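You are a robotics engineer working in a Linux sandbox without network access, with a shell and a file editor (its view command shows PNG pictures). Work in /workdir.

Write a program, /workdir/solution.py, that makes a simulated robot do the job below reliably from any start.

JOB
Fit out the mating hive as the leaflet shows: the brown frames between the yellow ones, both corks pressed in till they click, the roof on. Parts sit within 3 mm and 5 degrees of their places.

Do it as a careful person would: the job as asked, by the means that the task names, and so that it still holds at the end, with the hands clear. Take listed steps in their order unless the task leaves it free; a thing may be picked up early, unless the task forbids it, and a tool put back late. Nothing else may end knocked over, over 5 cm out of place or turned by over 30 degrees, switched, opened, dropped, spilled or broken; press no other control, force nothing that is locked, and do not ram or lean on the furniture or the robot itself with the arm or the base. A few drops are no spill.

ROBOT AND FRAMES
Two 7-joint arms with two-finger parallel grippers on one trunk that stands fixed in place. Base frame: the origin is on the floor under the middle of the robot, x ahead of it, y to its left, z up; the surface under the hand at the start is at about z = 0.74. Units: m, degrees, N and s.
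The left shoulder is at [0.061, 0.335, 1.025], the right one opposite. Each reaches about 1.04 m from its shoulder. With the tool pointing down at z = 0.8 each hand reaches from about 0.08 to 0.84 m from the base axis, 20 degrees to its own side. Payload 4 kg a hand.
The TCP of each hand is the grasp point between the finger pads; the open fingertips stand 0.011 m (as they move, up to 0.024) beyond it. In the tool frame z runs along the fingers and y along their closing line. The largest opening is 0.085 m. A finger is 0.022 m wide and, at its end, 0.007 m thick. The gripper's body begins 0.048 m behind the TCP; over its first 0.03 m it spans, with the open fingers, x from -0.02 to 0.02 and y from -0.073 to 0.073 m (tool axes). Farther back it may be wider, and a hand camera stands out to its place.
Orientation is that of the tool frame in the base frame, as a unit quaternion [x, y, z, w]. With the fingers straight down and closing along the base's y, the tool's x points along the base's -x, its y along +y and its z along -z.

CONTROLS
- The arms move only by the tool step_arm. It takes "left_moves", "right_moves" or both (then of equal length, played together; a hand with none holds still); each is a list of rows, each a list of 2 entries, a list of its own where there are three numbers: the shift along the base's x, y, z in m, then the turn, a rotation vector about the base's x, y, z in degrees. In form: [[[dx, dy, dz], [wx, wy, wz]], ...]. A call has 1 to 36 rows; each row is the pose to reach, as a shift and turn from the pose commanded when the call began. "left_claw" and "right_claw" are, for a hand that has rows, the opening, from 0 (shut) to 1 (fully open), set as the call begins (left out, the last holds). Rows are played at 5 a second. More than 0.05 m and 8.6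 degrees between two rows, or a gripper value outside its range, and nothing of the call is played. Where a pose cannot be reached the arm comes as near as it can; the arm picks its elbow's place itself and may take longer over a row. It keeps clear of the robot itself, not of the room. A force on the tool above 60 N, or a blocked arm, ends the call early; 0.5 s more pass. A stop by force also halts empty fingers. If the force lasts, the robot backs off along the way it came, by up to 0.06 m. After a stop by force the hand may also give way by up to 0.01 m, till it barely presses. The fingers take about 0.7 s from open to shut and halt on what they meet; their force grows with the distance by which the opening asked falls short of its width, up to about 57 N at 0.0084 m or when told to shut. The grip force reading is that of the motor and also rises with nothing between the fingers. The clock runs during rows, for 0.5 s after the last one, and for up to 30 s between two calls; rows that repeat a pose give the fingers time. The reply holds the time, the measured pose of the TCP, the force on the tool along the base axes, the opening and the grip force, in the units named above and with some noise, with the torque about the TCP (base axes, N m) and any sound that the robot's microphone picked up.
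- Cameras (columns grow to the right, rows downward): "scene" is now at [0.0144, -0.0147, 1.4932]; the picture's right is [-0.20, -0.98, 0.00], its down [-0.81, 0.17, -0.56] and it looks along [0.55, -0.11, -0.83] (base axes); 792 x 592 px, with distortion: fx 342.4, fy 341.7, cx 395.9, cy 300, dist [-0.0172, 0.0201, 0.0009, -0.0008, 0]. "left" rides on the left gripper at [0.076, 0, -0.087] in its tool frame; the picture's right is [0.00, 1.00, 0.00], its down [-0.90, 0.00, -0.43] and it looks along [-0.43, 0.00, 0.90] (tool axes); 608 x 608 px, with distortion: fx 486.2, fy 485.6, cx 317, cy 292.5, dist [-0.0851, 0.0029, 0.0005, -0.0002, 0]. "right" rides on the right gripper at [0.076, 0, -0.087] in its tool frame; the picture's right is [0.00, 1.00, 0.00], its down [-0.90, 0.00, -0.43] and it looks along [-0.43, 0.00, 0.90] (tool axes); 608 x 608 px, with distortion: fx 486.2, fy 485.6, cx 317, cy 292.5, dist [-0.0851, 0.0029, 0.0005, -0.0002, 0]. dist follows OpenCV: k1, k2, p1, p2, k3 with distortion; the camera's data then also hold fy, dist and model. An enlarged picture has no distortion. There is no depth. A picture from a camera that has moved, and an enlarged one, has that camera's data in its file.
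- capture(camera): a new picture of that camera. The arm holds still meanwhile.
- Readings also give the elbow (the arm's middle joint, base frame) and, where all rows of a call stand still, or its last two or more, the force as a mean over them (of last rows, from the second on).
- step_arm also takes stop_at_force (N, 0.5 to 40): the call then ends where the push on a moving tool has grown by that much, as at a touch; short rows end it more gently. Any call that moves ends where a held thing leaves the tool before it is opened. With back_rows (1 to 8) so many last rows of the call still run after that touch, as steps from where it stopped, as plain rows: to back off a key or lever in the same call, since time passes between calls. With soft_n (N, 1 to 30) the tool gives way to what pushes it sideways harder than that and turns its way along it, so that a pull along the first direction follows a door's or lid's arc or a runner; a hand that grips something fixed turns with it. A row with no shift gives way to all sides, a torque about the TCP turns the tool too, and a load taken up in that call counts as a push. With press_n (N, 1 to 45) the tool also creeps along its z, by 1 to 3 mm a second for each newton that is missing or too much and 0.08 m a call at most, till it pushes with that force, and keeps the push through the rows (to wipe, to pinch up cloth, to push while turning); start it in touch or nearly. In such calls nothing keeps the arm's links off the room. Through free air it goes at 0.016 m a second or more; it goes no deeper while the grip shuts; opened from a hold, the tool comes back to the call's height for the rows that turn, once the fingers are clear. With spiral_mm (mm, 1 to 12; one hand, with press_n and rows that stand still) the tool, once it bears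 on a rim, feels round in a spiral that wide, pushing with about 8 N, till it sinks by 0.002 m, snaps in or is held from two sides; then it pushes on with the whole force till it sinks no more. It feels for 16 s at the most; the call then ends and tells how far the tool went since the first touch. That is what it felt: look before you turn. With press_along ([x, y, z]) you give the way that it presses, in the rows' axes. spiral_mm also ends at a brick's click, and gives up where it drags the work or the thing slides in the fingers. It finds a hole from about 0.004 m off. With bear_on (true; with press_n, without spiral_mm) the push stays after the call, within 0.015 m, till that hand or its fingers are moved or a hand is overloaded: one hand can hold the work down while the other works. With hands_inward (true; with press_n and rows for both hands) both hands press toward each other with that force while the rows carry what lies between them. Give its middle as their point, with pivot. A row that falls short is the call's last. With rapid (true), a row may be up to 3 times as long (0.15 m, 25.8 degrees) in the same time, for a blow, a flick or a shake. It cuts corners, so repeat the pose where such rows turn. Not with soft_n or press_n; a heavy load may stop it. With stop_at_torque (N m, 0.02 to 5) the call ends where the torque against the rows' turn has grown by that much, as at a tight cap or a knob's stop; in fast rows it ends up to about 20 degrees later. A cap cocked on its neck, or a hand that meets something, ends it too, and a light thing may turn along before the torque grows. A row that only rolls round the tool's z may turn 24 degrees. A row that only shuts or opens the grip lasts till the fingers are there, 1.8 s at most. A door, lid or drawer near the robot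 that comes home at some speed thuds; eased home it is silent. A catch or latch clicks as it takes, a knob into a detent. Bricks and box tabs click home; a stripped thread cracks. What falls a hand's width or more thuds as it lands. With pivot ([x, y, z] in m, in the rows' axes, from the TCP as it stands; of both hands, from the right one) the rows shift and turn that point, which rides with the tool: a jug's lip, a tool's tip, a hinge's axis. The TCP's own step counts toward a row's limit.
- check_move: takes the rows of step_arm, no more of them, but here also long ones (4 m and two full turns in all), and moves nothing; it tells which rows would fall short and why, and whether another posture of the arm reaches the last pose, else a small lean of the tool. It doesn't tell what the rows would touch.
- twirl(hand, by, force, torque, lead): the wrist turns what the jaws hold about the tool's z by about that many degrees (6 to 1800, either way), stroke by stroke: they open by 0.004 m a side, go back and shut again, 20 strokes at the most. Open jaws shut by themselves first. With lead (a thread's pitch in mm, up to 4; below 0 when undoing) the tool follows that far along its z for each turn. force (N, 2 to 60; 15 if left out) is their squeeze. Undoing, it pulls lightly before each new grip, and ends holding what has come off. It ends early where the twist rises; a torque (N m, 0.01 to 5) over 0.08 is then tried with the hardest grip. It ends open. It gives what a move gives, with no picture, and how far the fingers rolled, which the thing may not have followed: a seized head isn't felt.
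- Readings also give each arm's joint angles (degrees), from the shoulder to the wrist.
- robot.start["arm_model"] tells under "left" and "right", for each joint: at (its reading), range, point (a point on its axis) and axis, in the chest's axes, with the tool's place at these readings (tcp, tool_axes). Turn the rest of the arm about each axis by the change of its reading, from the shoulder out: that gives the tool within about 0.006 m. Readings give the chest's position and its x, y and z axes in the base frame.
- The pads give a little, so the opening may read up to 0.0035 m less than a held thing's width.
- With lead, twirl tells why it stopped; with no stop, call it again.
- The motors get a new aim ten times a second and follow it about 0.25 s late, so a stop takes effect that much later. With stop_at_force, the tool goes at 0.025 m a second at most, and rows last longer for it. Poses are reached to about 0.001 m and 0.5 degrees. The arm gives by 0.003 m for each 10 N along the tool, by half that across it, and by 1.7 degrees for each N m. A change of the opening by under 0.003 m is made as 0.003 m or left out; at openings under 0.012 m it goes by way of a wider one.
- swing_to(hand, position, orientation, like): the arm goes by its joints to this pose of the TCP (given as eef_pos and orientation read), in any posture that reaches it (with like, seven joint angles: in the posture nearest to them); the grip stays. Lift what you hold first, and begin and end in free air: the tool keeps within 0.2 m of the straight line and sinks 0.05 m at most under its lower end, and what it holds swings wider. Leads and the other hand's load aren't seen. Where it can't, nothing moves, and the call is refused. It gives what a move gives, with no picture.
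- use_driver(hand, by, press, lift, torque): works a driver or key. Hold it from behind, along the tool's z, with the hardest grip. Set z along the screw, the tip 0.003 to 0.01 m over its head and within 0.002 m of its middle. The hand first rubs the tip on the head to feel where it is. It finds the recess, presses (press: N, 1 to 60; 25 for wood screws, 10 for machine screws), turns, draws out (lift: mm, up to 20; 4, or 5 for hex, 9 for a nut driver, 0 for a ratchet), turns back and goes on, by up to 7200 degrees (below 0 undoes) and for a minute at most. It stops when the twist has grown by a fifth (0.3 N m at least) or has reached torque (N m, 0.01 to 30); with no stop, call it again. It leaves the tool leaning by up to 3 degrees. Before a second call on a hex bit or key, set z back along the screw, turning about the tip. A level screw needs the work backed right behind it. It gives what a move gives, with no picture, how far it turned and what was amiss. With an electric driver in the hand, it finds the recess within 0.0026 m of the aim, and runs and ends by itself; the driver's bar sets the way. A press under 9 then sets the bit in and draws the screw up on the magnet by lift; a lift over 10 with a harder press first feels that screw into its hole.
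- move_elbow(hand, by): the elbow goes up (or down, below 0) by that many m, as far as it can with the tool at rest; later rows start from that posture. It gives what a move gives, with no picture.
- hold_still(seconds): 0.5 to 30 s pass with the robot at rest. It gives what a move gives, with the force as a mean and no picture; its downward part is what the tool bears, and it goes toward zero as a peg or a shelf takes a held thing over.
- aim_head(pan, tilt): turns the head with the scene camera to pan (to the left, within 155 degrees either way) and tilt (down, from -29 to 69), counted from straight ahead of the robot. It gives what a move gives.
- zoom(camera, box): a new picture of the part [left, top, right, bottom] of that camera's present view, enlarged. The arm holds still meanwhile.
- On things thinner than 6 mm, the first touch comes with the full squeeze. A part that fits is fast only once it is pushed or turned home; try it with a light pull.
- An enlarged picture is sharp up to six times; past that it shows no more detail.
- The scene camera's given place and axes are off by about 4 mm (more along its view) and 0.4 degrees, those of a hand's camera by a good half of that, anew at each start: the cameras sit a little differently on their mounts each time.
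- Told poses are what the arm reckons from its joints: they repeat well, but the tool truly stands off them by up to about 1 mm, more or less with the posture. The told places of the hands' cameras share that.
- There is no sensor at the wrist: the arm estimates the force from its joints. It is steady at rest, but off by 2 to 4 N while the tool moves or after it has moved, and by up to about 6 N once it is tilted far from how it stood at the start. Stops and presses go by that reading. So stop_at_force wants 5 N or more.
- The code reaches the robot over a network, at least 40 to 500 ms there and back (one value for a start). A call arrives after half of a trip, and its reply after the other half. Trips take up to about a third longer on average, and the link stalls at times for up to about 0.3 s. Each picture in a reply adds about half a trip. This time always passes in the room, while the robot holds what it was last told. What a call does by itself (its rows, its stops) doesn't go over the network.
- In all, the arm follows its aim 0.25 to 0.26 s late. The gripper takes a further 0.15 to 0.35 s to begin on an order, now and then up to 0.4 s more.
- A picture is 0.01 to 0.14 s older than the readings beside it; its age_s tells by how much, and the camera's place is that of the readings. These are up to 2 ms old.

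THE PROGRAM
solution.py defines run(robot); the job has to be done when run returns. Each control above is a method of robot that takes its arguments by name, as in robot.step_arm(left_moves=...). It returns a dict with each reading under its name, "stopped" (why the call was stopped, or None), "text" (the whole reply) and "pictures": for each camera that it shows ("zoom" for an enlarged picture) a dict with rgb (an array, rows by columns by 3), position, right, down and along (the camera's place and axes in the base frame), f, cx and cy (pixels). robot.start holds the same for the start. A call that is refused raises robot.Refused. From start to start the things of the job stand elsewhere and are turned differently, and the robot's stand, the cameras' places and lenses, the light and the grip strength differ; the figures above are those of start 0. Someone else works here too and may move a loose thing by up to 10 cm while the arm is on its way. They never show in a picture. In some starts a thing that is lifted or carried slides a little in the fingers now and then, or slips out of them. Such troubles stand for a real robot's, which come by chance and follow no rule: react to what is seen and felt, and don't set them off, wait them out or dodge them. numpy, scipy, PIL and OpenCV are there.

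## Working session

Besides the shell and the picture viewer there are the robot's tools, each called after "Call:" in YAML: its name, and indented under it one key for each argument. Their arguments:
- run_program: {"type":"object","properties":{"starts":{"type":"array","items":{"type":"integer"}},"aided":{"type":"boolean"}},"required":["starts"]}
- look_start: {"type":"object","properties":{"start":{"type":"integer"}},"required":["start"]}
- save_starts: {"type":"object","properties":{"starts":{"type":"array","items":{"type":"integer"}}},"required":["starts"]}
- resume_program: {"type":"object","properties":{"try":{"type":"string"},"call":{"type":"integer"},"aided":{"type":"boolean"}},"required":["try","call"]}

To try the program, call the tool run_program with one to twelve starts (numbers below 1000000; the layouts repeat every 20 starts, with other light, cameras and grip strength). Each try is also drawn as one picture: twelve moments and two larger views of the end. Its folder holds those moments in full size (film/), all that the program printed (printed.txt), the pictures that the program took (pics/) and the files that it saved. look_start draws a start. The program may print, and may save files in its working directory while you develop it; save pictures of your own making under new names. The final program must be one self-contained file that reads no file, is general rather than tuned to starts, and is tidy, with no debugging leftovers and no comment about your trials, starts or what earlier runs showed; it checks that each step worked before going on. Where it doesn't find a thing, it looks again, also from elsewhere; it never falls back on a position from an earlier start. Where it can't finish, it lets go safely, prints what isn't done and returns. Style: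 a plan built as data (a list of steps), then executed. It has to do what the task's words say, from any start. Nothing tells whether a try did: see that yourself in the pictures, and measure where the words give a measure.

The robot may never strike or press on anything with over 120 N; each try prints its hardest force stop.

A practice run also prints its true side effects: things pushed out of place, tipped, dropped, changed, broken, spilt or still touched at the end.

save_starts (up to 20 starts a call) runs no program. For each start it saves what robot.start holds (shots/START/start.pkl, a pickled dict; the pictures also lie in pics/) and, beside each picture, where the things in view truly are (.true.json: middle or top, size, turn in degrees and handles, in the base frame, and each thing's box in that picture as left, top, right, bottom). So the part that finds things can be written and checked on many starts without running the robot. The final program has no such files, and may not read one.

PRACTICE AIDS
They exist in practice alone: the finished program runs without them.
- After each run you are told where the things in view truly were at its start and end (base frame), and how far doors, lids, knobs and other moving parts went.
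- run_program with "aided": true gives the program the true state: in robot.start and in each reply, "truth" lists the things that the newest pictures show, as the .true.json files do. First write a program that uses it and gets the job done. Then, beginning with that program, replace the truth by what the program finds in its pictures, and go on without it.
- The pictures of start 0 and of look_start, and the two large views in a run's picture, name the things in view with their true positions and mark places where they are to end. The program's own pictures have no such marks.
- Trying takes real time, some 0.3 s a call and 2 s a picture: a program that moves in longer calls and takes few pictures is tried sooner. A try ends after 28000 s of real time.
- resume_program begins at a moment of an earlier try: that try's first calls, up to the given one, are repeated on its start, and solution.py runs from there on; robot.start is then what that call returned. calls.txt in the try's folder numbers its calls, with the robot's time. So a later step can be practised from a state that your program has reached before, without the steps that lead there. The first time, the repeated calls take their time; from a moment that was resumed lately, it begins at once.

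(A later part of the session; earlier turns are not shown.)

Call:
run_program:
  starts: [1]

```text
start 1: the program ran to its end; ended at 134 s after 97 calls; force stops 0; side effects: none; picture: runs/004_start1/film.png
truly, at the start (base frame, m): mating hive middle [0.454, -0.032, 0.802], turned -83.0 degrees; foundation frame middle [0.564, 0.249, 0.811], turned -86.0 degrees; comb frame middle [0.557, 0.349, 0.811], turned -86.0 degrees; comb frame middle [0.561, 0.299, 0.811], turned -86.0 degrees; foundation frame middle [0.568, 0.2, 0.811], turned -86.0 degrees; queen grid middle [0.571, 0.158, 0.807], turned -86.0 degrees; syrup feeder middle [0.481, 0.492, 0.79], turned -91.0 degrees; feeder float middle [0.343, 0.391, 0.791], turned 136.0 degrees; entrance gate middle [0.374, 0.28, 0.745], turned -69.0 degrees; crown board middle [0.665, -0.368, 0.752], turned 83.0 degrees; hive roof middle [0.377, -0.335, 0.781], turned -102.0 degrees; feed hole cork middle [0.29, 0.012, 0.751], turned -106.0 degrees; feed hole cork middle [0.303, -0.088, 0.751], turned 44.0 degrees; gate rest middle [0.36, 0.165, 0.753], turned -90.0 degrees; frame holder middle [0.564, 0.259, 0.802], turned -86.0 degrees
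truly, at the end (base frame, m): mating hive middle [0.458, -0.032, 0.802], turned -83.0 degrees; foundation frame middle [0.564, 0.249, 0.811], turned -86.0 degrees; comb frame middle [0.557, 0.349, 0.811], turned -86.0 degrees; comb frame middle [0.561, 0.299, 0.811], turned -86.0 degrees; foundation frame middle [0.568, 0.2, 0.811], turned -86.0 degrees; queen grid middle [0.571, 0.158, 0.807], turned -86.0 degrees; syrup feeder middle [0.481, 0.492, 0.79], turned -91.0 degrees; feeder float middle [0.343, 0.391, 0.791], turned 136.0 degrees; entrance gate middle [0.374, 0.28, 0.745], turned -69.0 degrees; crown board middle [0.665, -0.368, 0.752], turned 83.0 degrees; hive roof middle [0.377, -0.335, 0.781], turned -102.0 degrees; feed hole cork middle [0.29, 0.012, 0.751], turned -106.0 degrees; feed hole cork middle [0.303, -0.088, 0.751], turned 44.0 degrees; bee smoker middle [0.87, -0.537, 0.856], turned -160.0 degrees; frame holder middle [0.564, 0.259, 0.802], turned -86.0 degrees
933] err [ 0.1  0.  -0.8] [ 0.3 -0.3 -0.2] None [0.5, 28.0, 33.8, 96.0, -17.3, 60.9, -51.3] [-1.0, -2.2, 0.0] 0.0852
70 pic feeder left [117, 92, 517, 492]
71 move left [0.564 0.299 1.017] err [-0.2 -0.4 -0.4] [ 0.2  0.2 -0.2] None [22.2, 29.9, 31.8, 75.4, -15.3, 79.1, -80.8] [-1.0, 0.8, 0.4] 0.0852
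72 pic holder left None
73 move left [0.535 0.257 1.019] err [-0.4  0.5  0.6] [-0.2  0.1  0.2] None [26.7, 9.8, 16.0, 106.8, 5.8, 40.0, -19.5] [-0.8, -1.2, 1.4] 0.0852
74 pic holder left None
75 move left [0.604 0.262 1.017] err [-0.4 -0.6 -0.3] [0.2 0.1 0. ] None [14.5, 34.6, 14.3, 64.4, -8.0, 82.1, -5.6] [-0.9, -1.0, 1.0] 0.0852
76 pic holder left None
77 move left [0.569 0.192 1.007] err [ 0.3 -0.   0.2] [-0.   0.1 -0.1] None [17.7, 34.9, -4.9, 66.0, 11.8, 83.9, 62.5] [0.0, -1.1, 0.3] 0.0852
78 pic holder left None
79 move left [0.521 0.208 1.007] err [ 0.   0.3 -0.1] [ 0.3  0.  -0.1] None [10.3, 23.4, -15.8, 86.1, 17.2, 69.6, 99.6] [0.1, -0.6, 1.3] 0.0852
80 pic holder left None
81 move left [0.35 0.45 1.1 ] err [-0.4  0.5 -0.2] [-0.2 -0.2  0.2] None [-11.0, -0.2, 12.1, 96.8, -0.2, 83.3, 23.0] [0.0, -1.4, 0.6] 0.0852
82 move right [ 0.665 -0.315  0.934] err [-0.1 -0.8  1.4] [ 0.2 -0.  -0.2] None [-4.5, 46.2, -13.0, 58.2, 9.4, 76.5, 83.1] [0.7, -2.2, 0.2] 0.0852
83 pic board right None
84 move right [ 0.636 -0.368  0.939] err [ 0.2  1.2 -1. ] [-0.   0.3  0.2] None [-0.5, 26.9, 6.3, 98.4, -10.1, 30.6, 13.4] [-0.4, -2.1, -0.9] 0.0852
85 pic board right None
86 move right [ 0.718 -0.368  0.934] err [-0.2 -0.1  1. ] [0.2 0.  0.2] None [-1.7, 55.2, 6.2, 38.7, -5.3, 86.4, 5.7] [0.8, -0.9, -0.6] 0.0852
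87 pic board right None
88 move right [ 0.349 -0.329  1.049] err [-0.  -0.7 -0.5] [-0.2 -0.2  0.1] None [9.5, -19.0, 0.0, 126.4, 11.8, 49.6, -27.2] [-0.1, -3.1, 0.3] 0.0852
89 pic roof right None
90 move right [ 0.455 -0.351  1.038] err [ 0.5  0.2 -0.5] [-0.1  0.5 -0.3] None [6.2, 13.1, 11.9, 93.3, -2.7, 74.3, -6.2] [1.6, -0.3, 0.9] 0.0852
91 pic roof right None
92 move right [ 0.361 -0.413  1.038] err [-0.2 -0.  -0.1] [-0.2 -0.1 -0.1] None [6.5, 1.0, 22.5, 107.3, -0.2, 71.6, -86.1] [1.3, -1.5, 0.5] 0.0852
93 pic roof right None
94 move right [ 0.335 -0.532  0.949] err [ 0.2 -0.2 -0.1] [ 0. -0. -0.] None [-43.9, 28.6, 20.1, 100.7, -30.3, 83.6, -25.9] [0.3, -0.3, 0.4] 0.0852
95 pic roof right None
96 move right [ 0.471 -0.497  0.966] err [ 0.6  1.4 -0.1] [-0.3  0.   0.1] None [-26.5, 41.1, 9.9, 69.0, -18.4, 97.9, -22.5] [-0.6, 0.7, -0.2] 0.0852
97 pic roof right None
```

```bash
cd /workdir; cat runs/004_start1/printed.txt | cut -c1-200 | head -50
```

```text
1 move right [ 0.4  -0.45  1.1 ] err [ 0.  -0.3 -0.4] [ 0.3 -0.2 -0.3] None [-29.9, 7.0, -11.4, 89.3, 1.1, 83.8, 108.1] [-0.9, -0.8, 0.5] 0.0852
2 move left [0.42 0.15 1.1 ] err [-0.1 -0.2 -0.5] [0.1 0.2 0.2] None [9.0, 13.9, -23.0, 81.9, 5.4, 85.6, 57.9] [-1.2, 0.1, 0.3] 0.0852
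3 move left [ 0.47  -0.07   1.021] err [0.5 0.4 1.3] [-0.2 -0.1 -0.4] None [34.1, 39.9, -22.7, 56.1, 14.3, 86.2, 37.6] [-0.9, 0.5, 1.2] 0.0852
4 pic hive left None
5 move left [ 0.499 -0.059  1.021] err [-0.5  0.1 -0.5] [ 0.1 -0.   0.2] None [36.3, 41.0, -12.3, 52.3, 8.1, 87.5, -1.2] [-1.8, -0.6, 0.5] 0.0852
6 pic hive left None
7 move left [ 0.51  -0.025  1.021] err [ 0.2 -0.2 -0.2] [-0.1  0.1 -0.1] None [37.5, 38.2, -1.2, 56.4, 0.6, 85.3, -45.4] [-0.7, -0.3, 1.2] 0.0852
8 pic hive left None
9 move left [ 0.441 -0.034  1.023] err [ 0.2  0.8 -0.7] [ 0.2 -0.2  0.2] None [60.5, 22.4, 5.8, 88.3, 23.4, 59.5, -72.6] [-1.6, -1.1, -0.5] 0.0852
10 pic hive left None
11 pic hive left [100, 50, 400, 350]
12 pic hive left [0, 0, 608, 608]
13 move left [4.960e-01 1.000e-03 1.021e+00] err [ 0.1 -1.3  0.2] [-0.2  0.2 -0.2] None [41.5, 34.0, 8.9, 64.1, -5.2, 82.3, -83.2] [-0.7, -1.0, 1.0] 0.0852
14 pic hive left None
15 move left [0.465 0.01  1.021] err [-0.7  0.2  0.1] [ 0.  -0.2  0.3] None [49.6, 29.8, 19.6, 72.5, -9.6, 79.2, -127.9] [-0.7, -1.9, -0.6] 0.0852
16 pic hive left None
17 move left [ 0.451 -0.053  1.023] err [ 0.8 -0.2 -0.2] [ 0.3  0.1 -0.4] None [64.8, 38.8, 15.3, 61.0, 15.1, 86.9, -103.4] [-0.3, -1.4, -0.1] 0.0852
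18 pic hive left None
19 move left [ 0.444 -0.015  1.023] err [-0.7  0.2  0.8] [0.1 0.1 0.2] None [36.8, 14.7, -11.5, 99.6, 15.1, 43.0, -26.5] [-0.8, -0.1, -2.0] 0.0852
20 pic hive left None
21 move left [ 4.660e-01 -1.000e-03  1.023e+00] err [0.5 0.  0.3] [ 0.1 -0.2  0. ] None [-5.4, 28.3, -49.7, 90.0, 4.6, 52.5, 43.6] [-0.7, 0.2, 1.8] 0.0852
22 pic hive left None
23 move left [ 0.444 -0.061  1.021] err [-0.1  0.3 -0.7] [0.1 0.3 0.2] None [24.2, 41.4, -46.4, 62.3, 28.5, 87.1, 65.7] [0.8, 0.0, 0.7] 0.0852
24 pic hive left None
25 move left [ 0.43  -0.035  1.021] err [ 0.3 -0.5  0.4] [-0.2 -0.1 -0.2] None [16.3, 41.1, -58.4, 69.6, 34.1, 86.3, 103.9] [-0.8, -0.8, 0.6] 0.0852
26 pic hive left None
27 move left [ 0.359 -0.009  0.923] err [-0.4  0.6 -0.2] [ 0.1  0.1 -0. ] None [13.6, 39.1, -57.5, 94.7, 35.3, 66.5, 92.8] [0.3, -1.0, 0.7] 0.0852
28 pic entrance left [167, 142, 467, 442]
29 move left [ 0.347 -0.011  0.855] err [ 0.5 -0.1 -0.3] [-0.1  0.1  0.6] None [40.7, 35.2, -36.1, 113.7, 62.5, 51.7, 54.4] [-0.4, -0.3, 0.4] 0.0852
30 pic entrance left [167, 142, 467, 442]
31 move left [ 0.358 -0.036  0.855] err [-0.5 -0.  -0. ] [ 0.1 -0.  -0.2] None [47.4, 43.1, -30.7, 94.0, 47.9, 68.0, 40.5] [-0.9, -0.4, -0.9] 0.0852
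32 pic entrance left [167, 142, 467, 442]
33 move left [ 0.411 -0.003  0.926] err [0.3 0.1 0.2] [-0.4  0.1 -0.1] None [7.7, 53.4, -59.7, 73.1, 25.9, 83.9, 110.9] [0.1, 1.0, 1.1] 0.0852
34 pic entrance left [167, 142, 467, 442]
35 move left [ 0.389 -0.041  0.923] err [-0.1 -0.3 -0.2] [0.5 0.1 0.2] None [27.7, 36.6, -34.8, 85.9, 22.1, 65.0, 33.2] [-0.2, -0.4, -0.2] 0.0852
36 pic entrance left [167, 142, 467, 442]
37 move left [0.35 0.2  1.  ] err [-0.7  1.  -0.2] [-0.6 -0.   0.2] None [-9.2, 6.3, -35.6, 110.3, 3.5, 64.3, 62.2] [0.3, 0.2, -0.2] 0.0852
38 move left [0.368 0.278 0.834] err [-0.1 -1.8  0.2] [-0.1 -0.  -0.2] None [-20.4, 27.5, -39.5, 127.2, 30.8, 34.8, 118.4] [-0.4, -0.7, 2.5] 0.0852
39 pic gate left [187, 162, 447, 422]
40 move left [0.329 0.264 0.82 ] err [18.4  6.5  6.7] [-4.5 12.8 -0.1] None [24.1, 18.4, 0.7, 144.6, 66.6, 12.1, 71.8] [-1.3, -0.1, 0.1] 0.0852
41 pic gate left [187, 162, 447, 422]
42 move left [0.358 0.235 0.82 ] err [-0.5  0.3 -0.2] [ 0.3 -0.3  0.3] None [49.8, 32.6, 7.2, 125.8, 37.8, 41.3, 33.3] [-0.1, -0.4, -0.9] 0.0852
43 pic gate left [187, 162, 447, 422]
44 move left [0.386 0.248 0.827] err [ 0.7 -0.4  0.3] [-0.1 -0.2 -0.4] None [30.8, 32.8, 6.4, 112.9, 13.6, 49.5, 34.2] [0.0, -1.6, 0.3] 0.0852
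45 pic gate left [187, 162, 447, 422]
46 move left [0.363 0.308 0.829] err [-0.6 -0.2  0.1] [ 0.3 -0.1 -0.1] None [-49.4, 30.0, -37.0, 136.1, -23.1, 18.5, 107.7] [-1.5, 1.4, 2.0] 0.0852
47 pic gate left [187, 162, 447, 422]
48 move left [0.36  0.195 0.839] err [-0.4  0.1 -0. ] [-0.2  0.4 -0.2] None [-28.2, 30.6, -37.9, 130.7, -17.8, 23.3, 101.1] [-0.2, -0.4, 0.3] 0.0852
49 pic rest left [167, 142, 467, 442]
50 move left [0.36  0.131 0.837] err [1.1 0.3 0.2] [-0.1 -0.2  0.4] None [47.4, 33.6, 3.2, 108.1, 15.4, 53.5, 34.3] [0.0, -0.8, 0.1] 0.0852
```

```bash
cd /workdir; grep pic runs/004_start1/printed.txt | awk '{printf "%s:%s ", $1,$3}'; ls runs/004_start1/pics | grep png | tr '\n' ' '; cat > dev/mont.py <<'EOF'
import sys, cv2, numpy as np, glob
# mont.py out cols scale files...
out,cols,sc=sys.argv[1],int(sys.argv[2]),float(sys.argv[3])
ims=[]
for f in sys.argv[4:]:
    im=cv2.imread(f); im=cv2.resize(im,None,fx=sc,fy=sc,interpolation=cv2.INTER_AREA)
    cv2.putText(im,f.split('/')[-1][:-4],(4,14),0,0.5,(0,255,255),1); ims.append(im)
h=max(i.shape[0] for i in ims); w=max(i.shape[1] for i in ims)
rows=-(-len(ims)//cols); M=np.zeros((rows*h,cols*w,3),np.uint8)
for k,i in enumerate(ims): M[k//cols*h:k//cols*h+i.shape[0],k%cols*w:k%cols*w+i.shape[1]]=i
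cv2.imwrite(out,M)
EOF
cd runs/004_start1/pics; python3 /workdir/dev/mont.py /tmp/a.png 3 1 008_*.png 010_*.png 011_*.png 012_*.png 016_*.png 026_*.png; python3 /workdir/dev/mont.py /tmp/b.png 3 1 028_*.png 030_*.png 032_*.png 034_*.png 036_*.png 022*.png; cat 012_zoom.json 011_zoom.json 010_left.json
```

```text
4:hive 6:hive 8:hive 10:hive 11:hive 12:hive 14:hive 16:hive 18:hive 20:hive 22:hive 24:hive 26:hive 28:entrance 30:entrance 32:entrance 34:entrance 36:entrance 39:gate 41:gate 43:gate 45:gate 47:gate 49:rest 51:rest 53:rest 55:cork 57:cork 60:float 62:float 64:float 66:feeder 68:feeder 70:feeder 72:holder 74:holder 76:holder 78:holder 80:holder 83:board 85:board 87:board 89:roof 91:roof 93:roof 95:roof 97:roof 000_left.png 000_right.png 000_scene.png 005_left.png 007_left.png 010_left.png 012_left.png 013_zoom.png 015_zoom.png 017_left.png 019_left.png 022_left.png 024_left.png 027_left.png 029_left.png 031_left.png 034_zoom.png 036_zoom.png 038_zoom.png 041_zoom.png 043_zoom.png 047_zoom.png 049_zoom.png 052_zoom.png 054_zoom.png 056_zoom.png 059_zoom.png 061_zoom.png 063_zoom.png 066_zoom.png 069_zoom.png 073_zoom.png 075_zoom.png 078_zoom.png 080_zoom.png 082_zoom.png 085_zoom.png 087_left.png 090_left.png 092_left.png 095_left.png 097_left.png 101_right.png 104_right.png 106_right.png 109_right.png 111_right.png 113_right.png 116_right.png 118_right.png {"position": [0.5871, -0.0169, 1.1083], "right": [0.1182, -0.993, 0.0012], "down": [-0.896, -0.1061, 0.4313], "along": [-0.4281, -0.052, -0.9022], "f": 486.2, "cx": 317.0, "cy": 292.5, "fy": 485.6, "dist": [-0.0851, 0.0029, 0.0005, -0.0002, 0], "model": "radial", "age_s": 0.088}[ WARN:0@0.015] global loadsave.cpp:275 findDecoder imread_('008_*.png'): can't open/read file: check file path/integrity
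Traceback (most recent call last):
  File "/workdir/dev/mont.py", line 6, in <module>
    im=cv2.imread(f); im=cv2.resize(im,None,fx=sc,fy=sc,interpolation=cv2.INTER_AREA)
                         ~~~~~~~~~~^^^^^^^^^^^^^^^^^^^^^^^^^^^^^^^^^^^^^^^^^^^^^^^^^^
cv2.error: OpenCV(4.12.0) /io/opencv/modules/imgproc/src/resize.cpp:4208: error: (-215:Assertion failed) !ssize.empty() in function 'resize'

[ WARN:0@0.012] global loadsave.cpp:275 findDecoder imread_('028_*.png'): can't open/read file: check file path/integrity
Traceback (most recent call last):
  File "/workdir/dev/mont.py", line 6, in <module>
    im=cv2.imread(f); im=cv2.resize(im,None,fx=sc,fy=sc,interpolation=cv2.INTER_AREA)
                         ~~~~~~~~~~^^^^^^^^^^^^^^^^^^^^^^^^^^^^^^^^^^^^^^^^^^^^^^^^^^
cv2.error: OpenCV(4.12.0) /io/opencv/modules/imgproc/src/resize.cpp:4208: error: (-215:Assertion failed) !ssize.empty() in function 'resize'

cat: 012_zoom.json: No such file or directory
cat: 011_zoom.json: No such file or directory
```

View /tmp/a.png

```text
The path /tmp/a.png does not exist. Please provide a valid path.
```

View /tmp/b.png

```text
The path /tmp/b.png does not exist. Please provide a valid path.
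```

```bash
cd /workdir; mkdir -p geo; python3 - <<'EOF'
import glob, shutil
tags=[l.split()[2] for l in open('runs/004_start1/printed.txt') if ' pic ' in l]
fs=sorted(f for f in glob.glob('runs/004_start1/pics/*.png') if '/000_' not in f)
print(len(tags),len(fs))
c={}
for t,f in zip(tags,fs):
    k=c.get(t,0); c[t]=k+1
    shutil.copy(f,f'geo/{t}{k}.png'); shutil.copy(f[:-3]+'json',f'geo/{t}{k}.json')
print(c)
EOF
head -12 runs/004_start1/calls.txt; cd geo; python3 ../dev/mont.py /tmp/a.png 3 1 hive{2,3,4,5,7,12}.png; python3 ../dev/mont.py /tmp/b.png 3 1 entrance*.png hive10.png; cat hive4.json hive5.json
```

```text
47 47
{'hive': 13, 'entrance': 5, 'gate': 5, 'rest': 3, 'cork': 2, 'float': 3, 'feeder': 3, 'holder': 5, 'board': 3, 'roof': 5}
1 3.1 s step_arm
2 6.2 s step_arm
3 8.8 s step_arm
4 9.0 s capture
5 11.0 s step_arm
6 11.2 s capture
7 14.2 s step_arm
8 14.3 s capture
9 15.9 s step_arm
10 16.1 s capture
11 16.4 s zoom
12 16.7 s zoom
{"position": [0.4735, -0.0307, 1.1346], "right": [0.1211, -0.9926, -0.0036], "down": [-0.9926, -0.1211, 0.0059], "along": [-0.0063, 0.0028, -1.0], "f": 947.6, "cx": 441.3, "cy": 493.7, "age_s": 0.068}{"position": [0.4736, -0.0307, 1.1345], "right": [0.1211, -0.9926, -0.0039], "down": [-0.9926, -0.1212, 0.0061], "along": [-0.0066, 0.0031, -1.0], "f": 447.1, "cx": 317.9, "cy": 291.8, "age_s": 0.093}
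```

View /tmp/a.png

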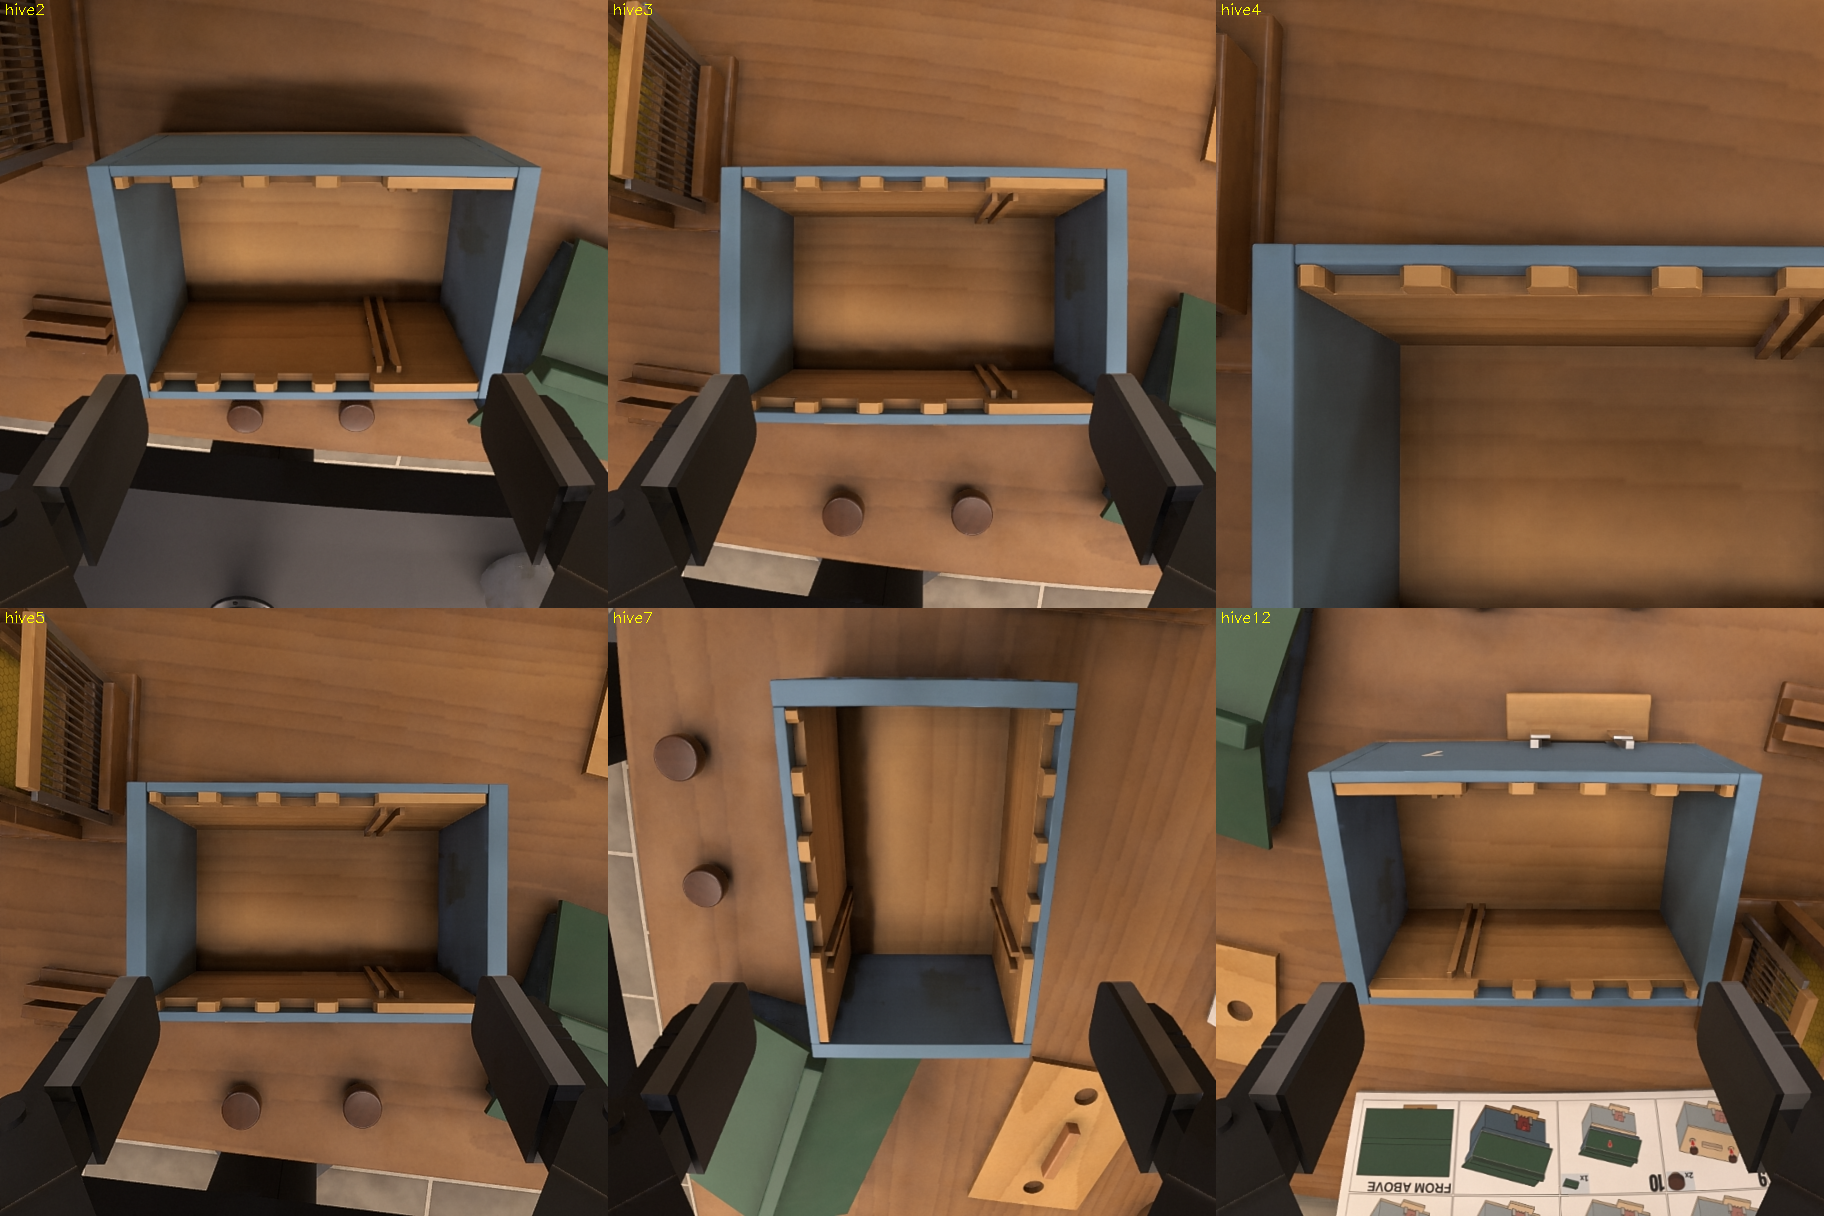

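View /tmp/b.png

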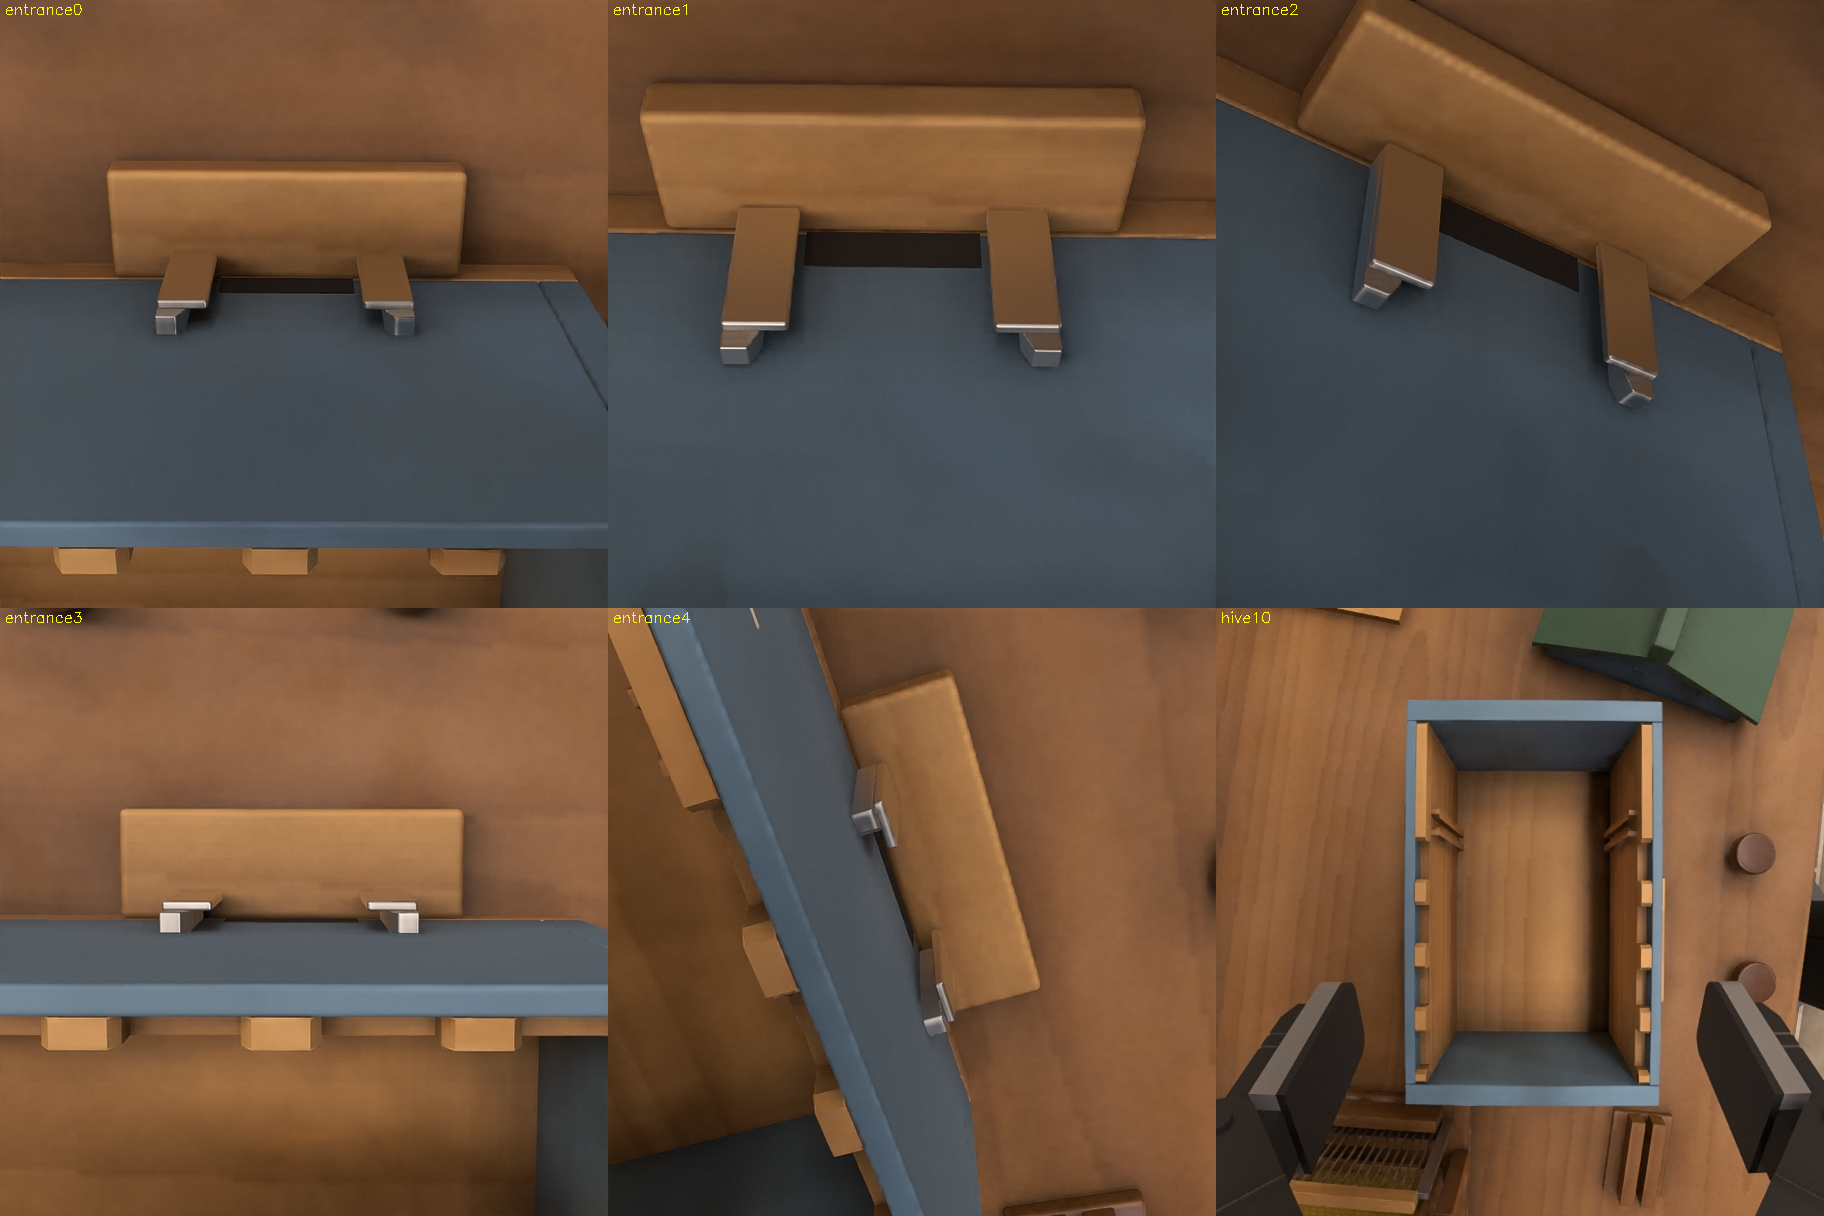

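```bash
cd /workdir/geo; python3 ../dev/mont.py /tmp/a.png 4 0.8 gate?.png rest?.png cork?.png float1.png float0.png; python3 ../dev/mont.py /tmp/b.png 4 0.8 feeder{0,1}.png holder{1,2,3,4}.png board{1,2}.png roof{0,1,3,4}.png
```

```text
(no output)
```

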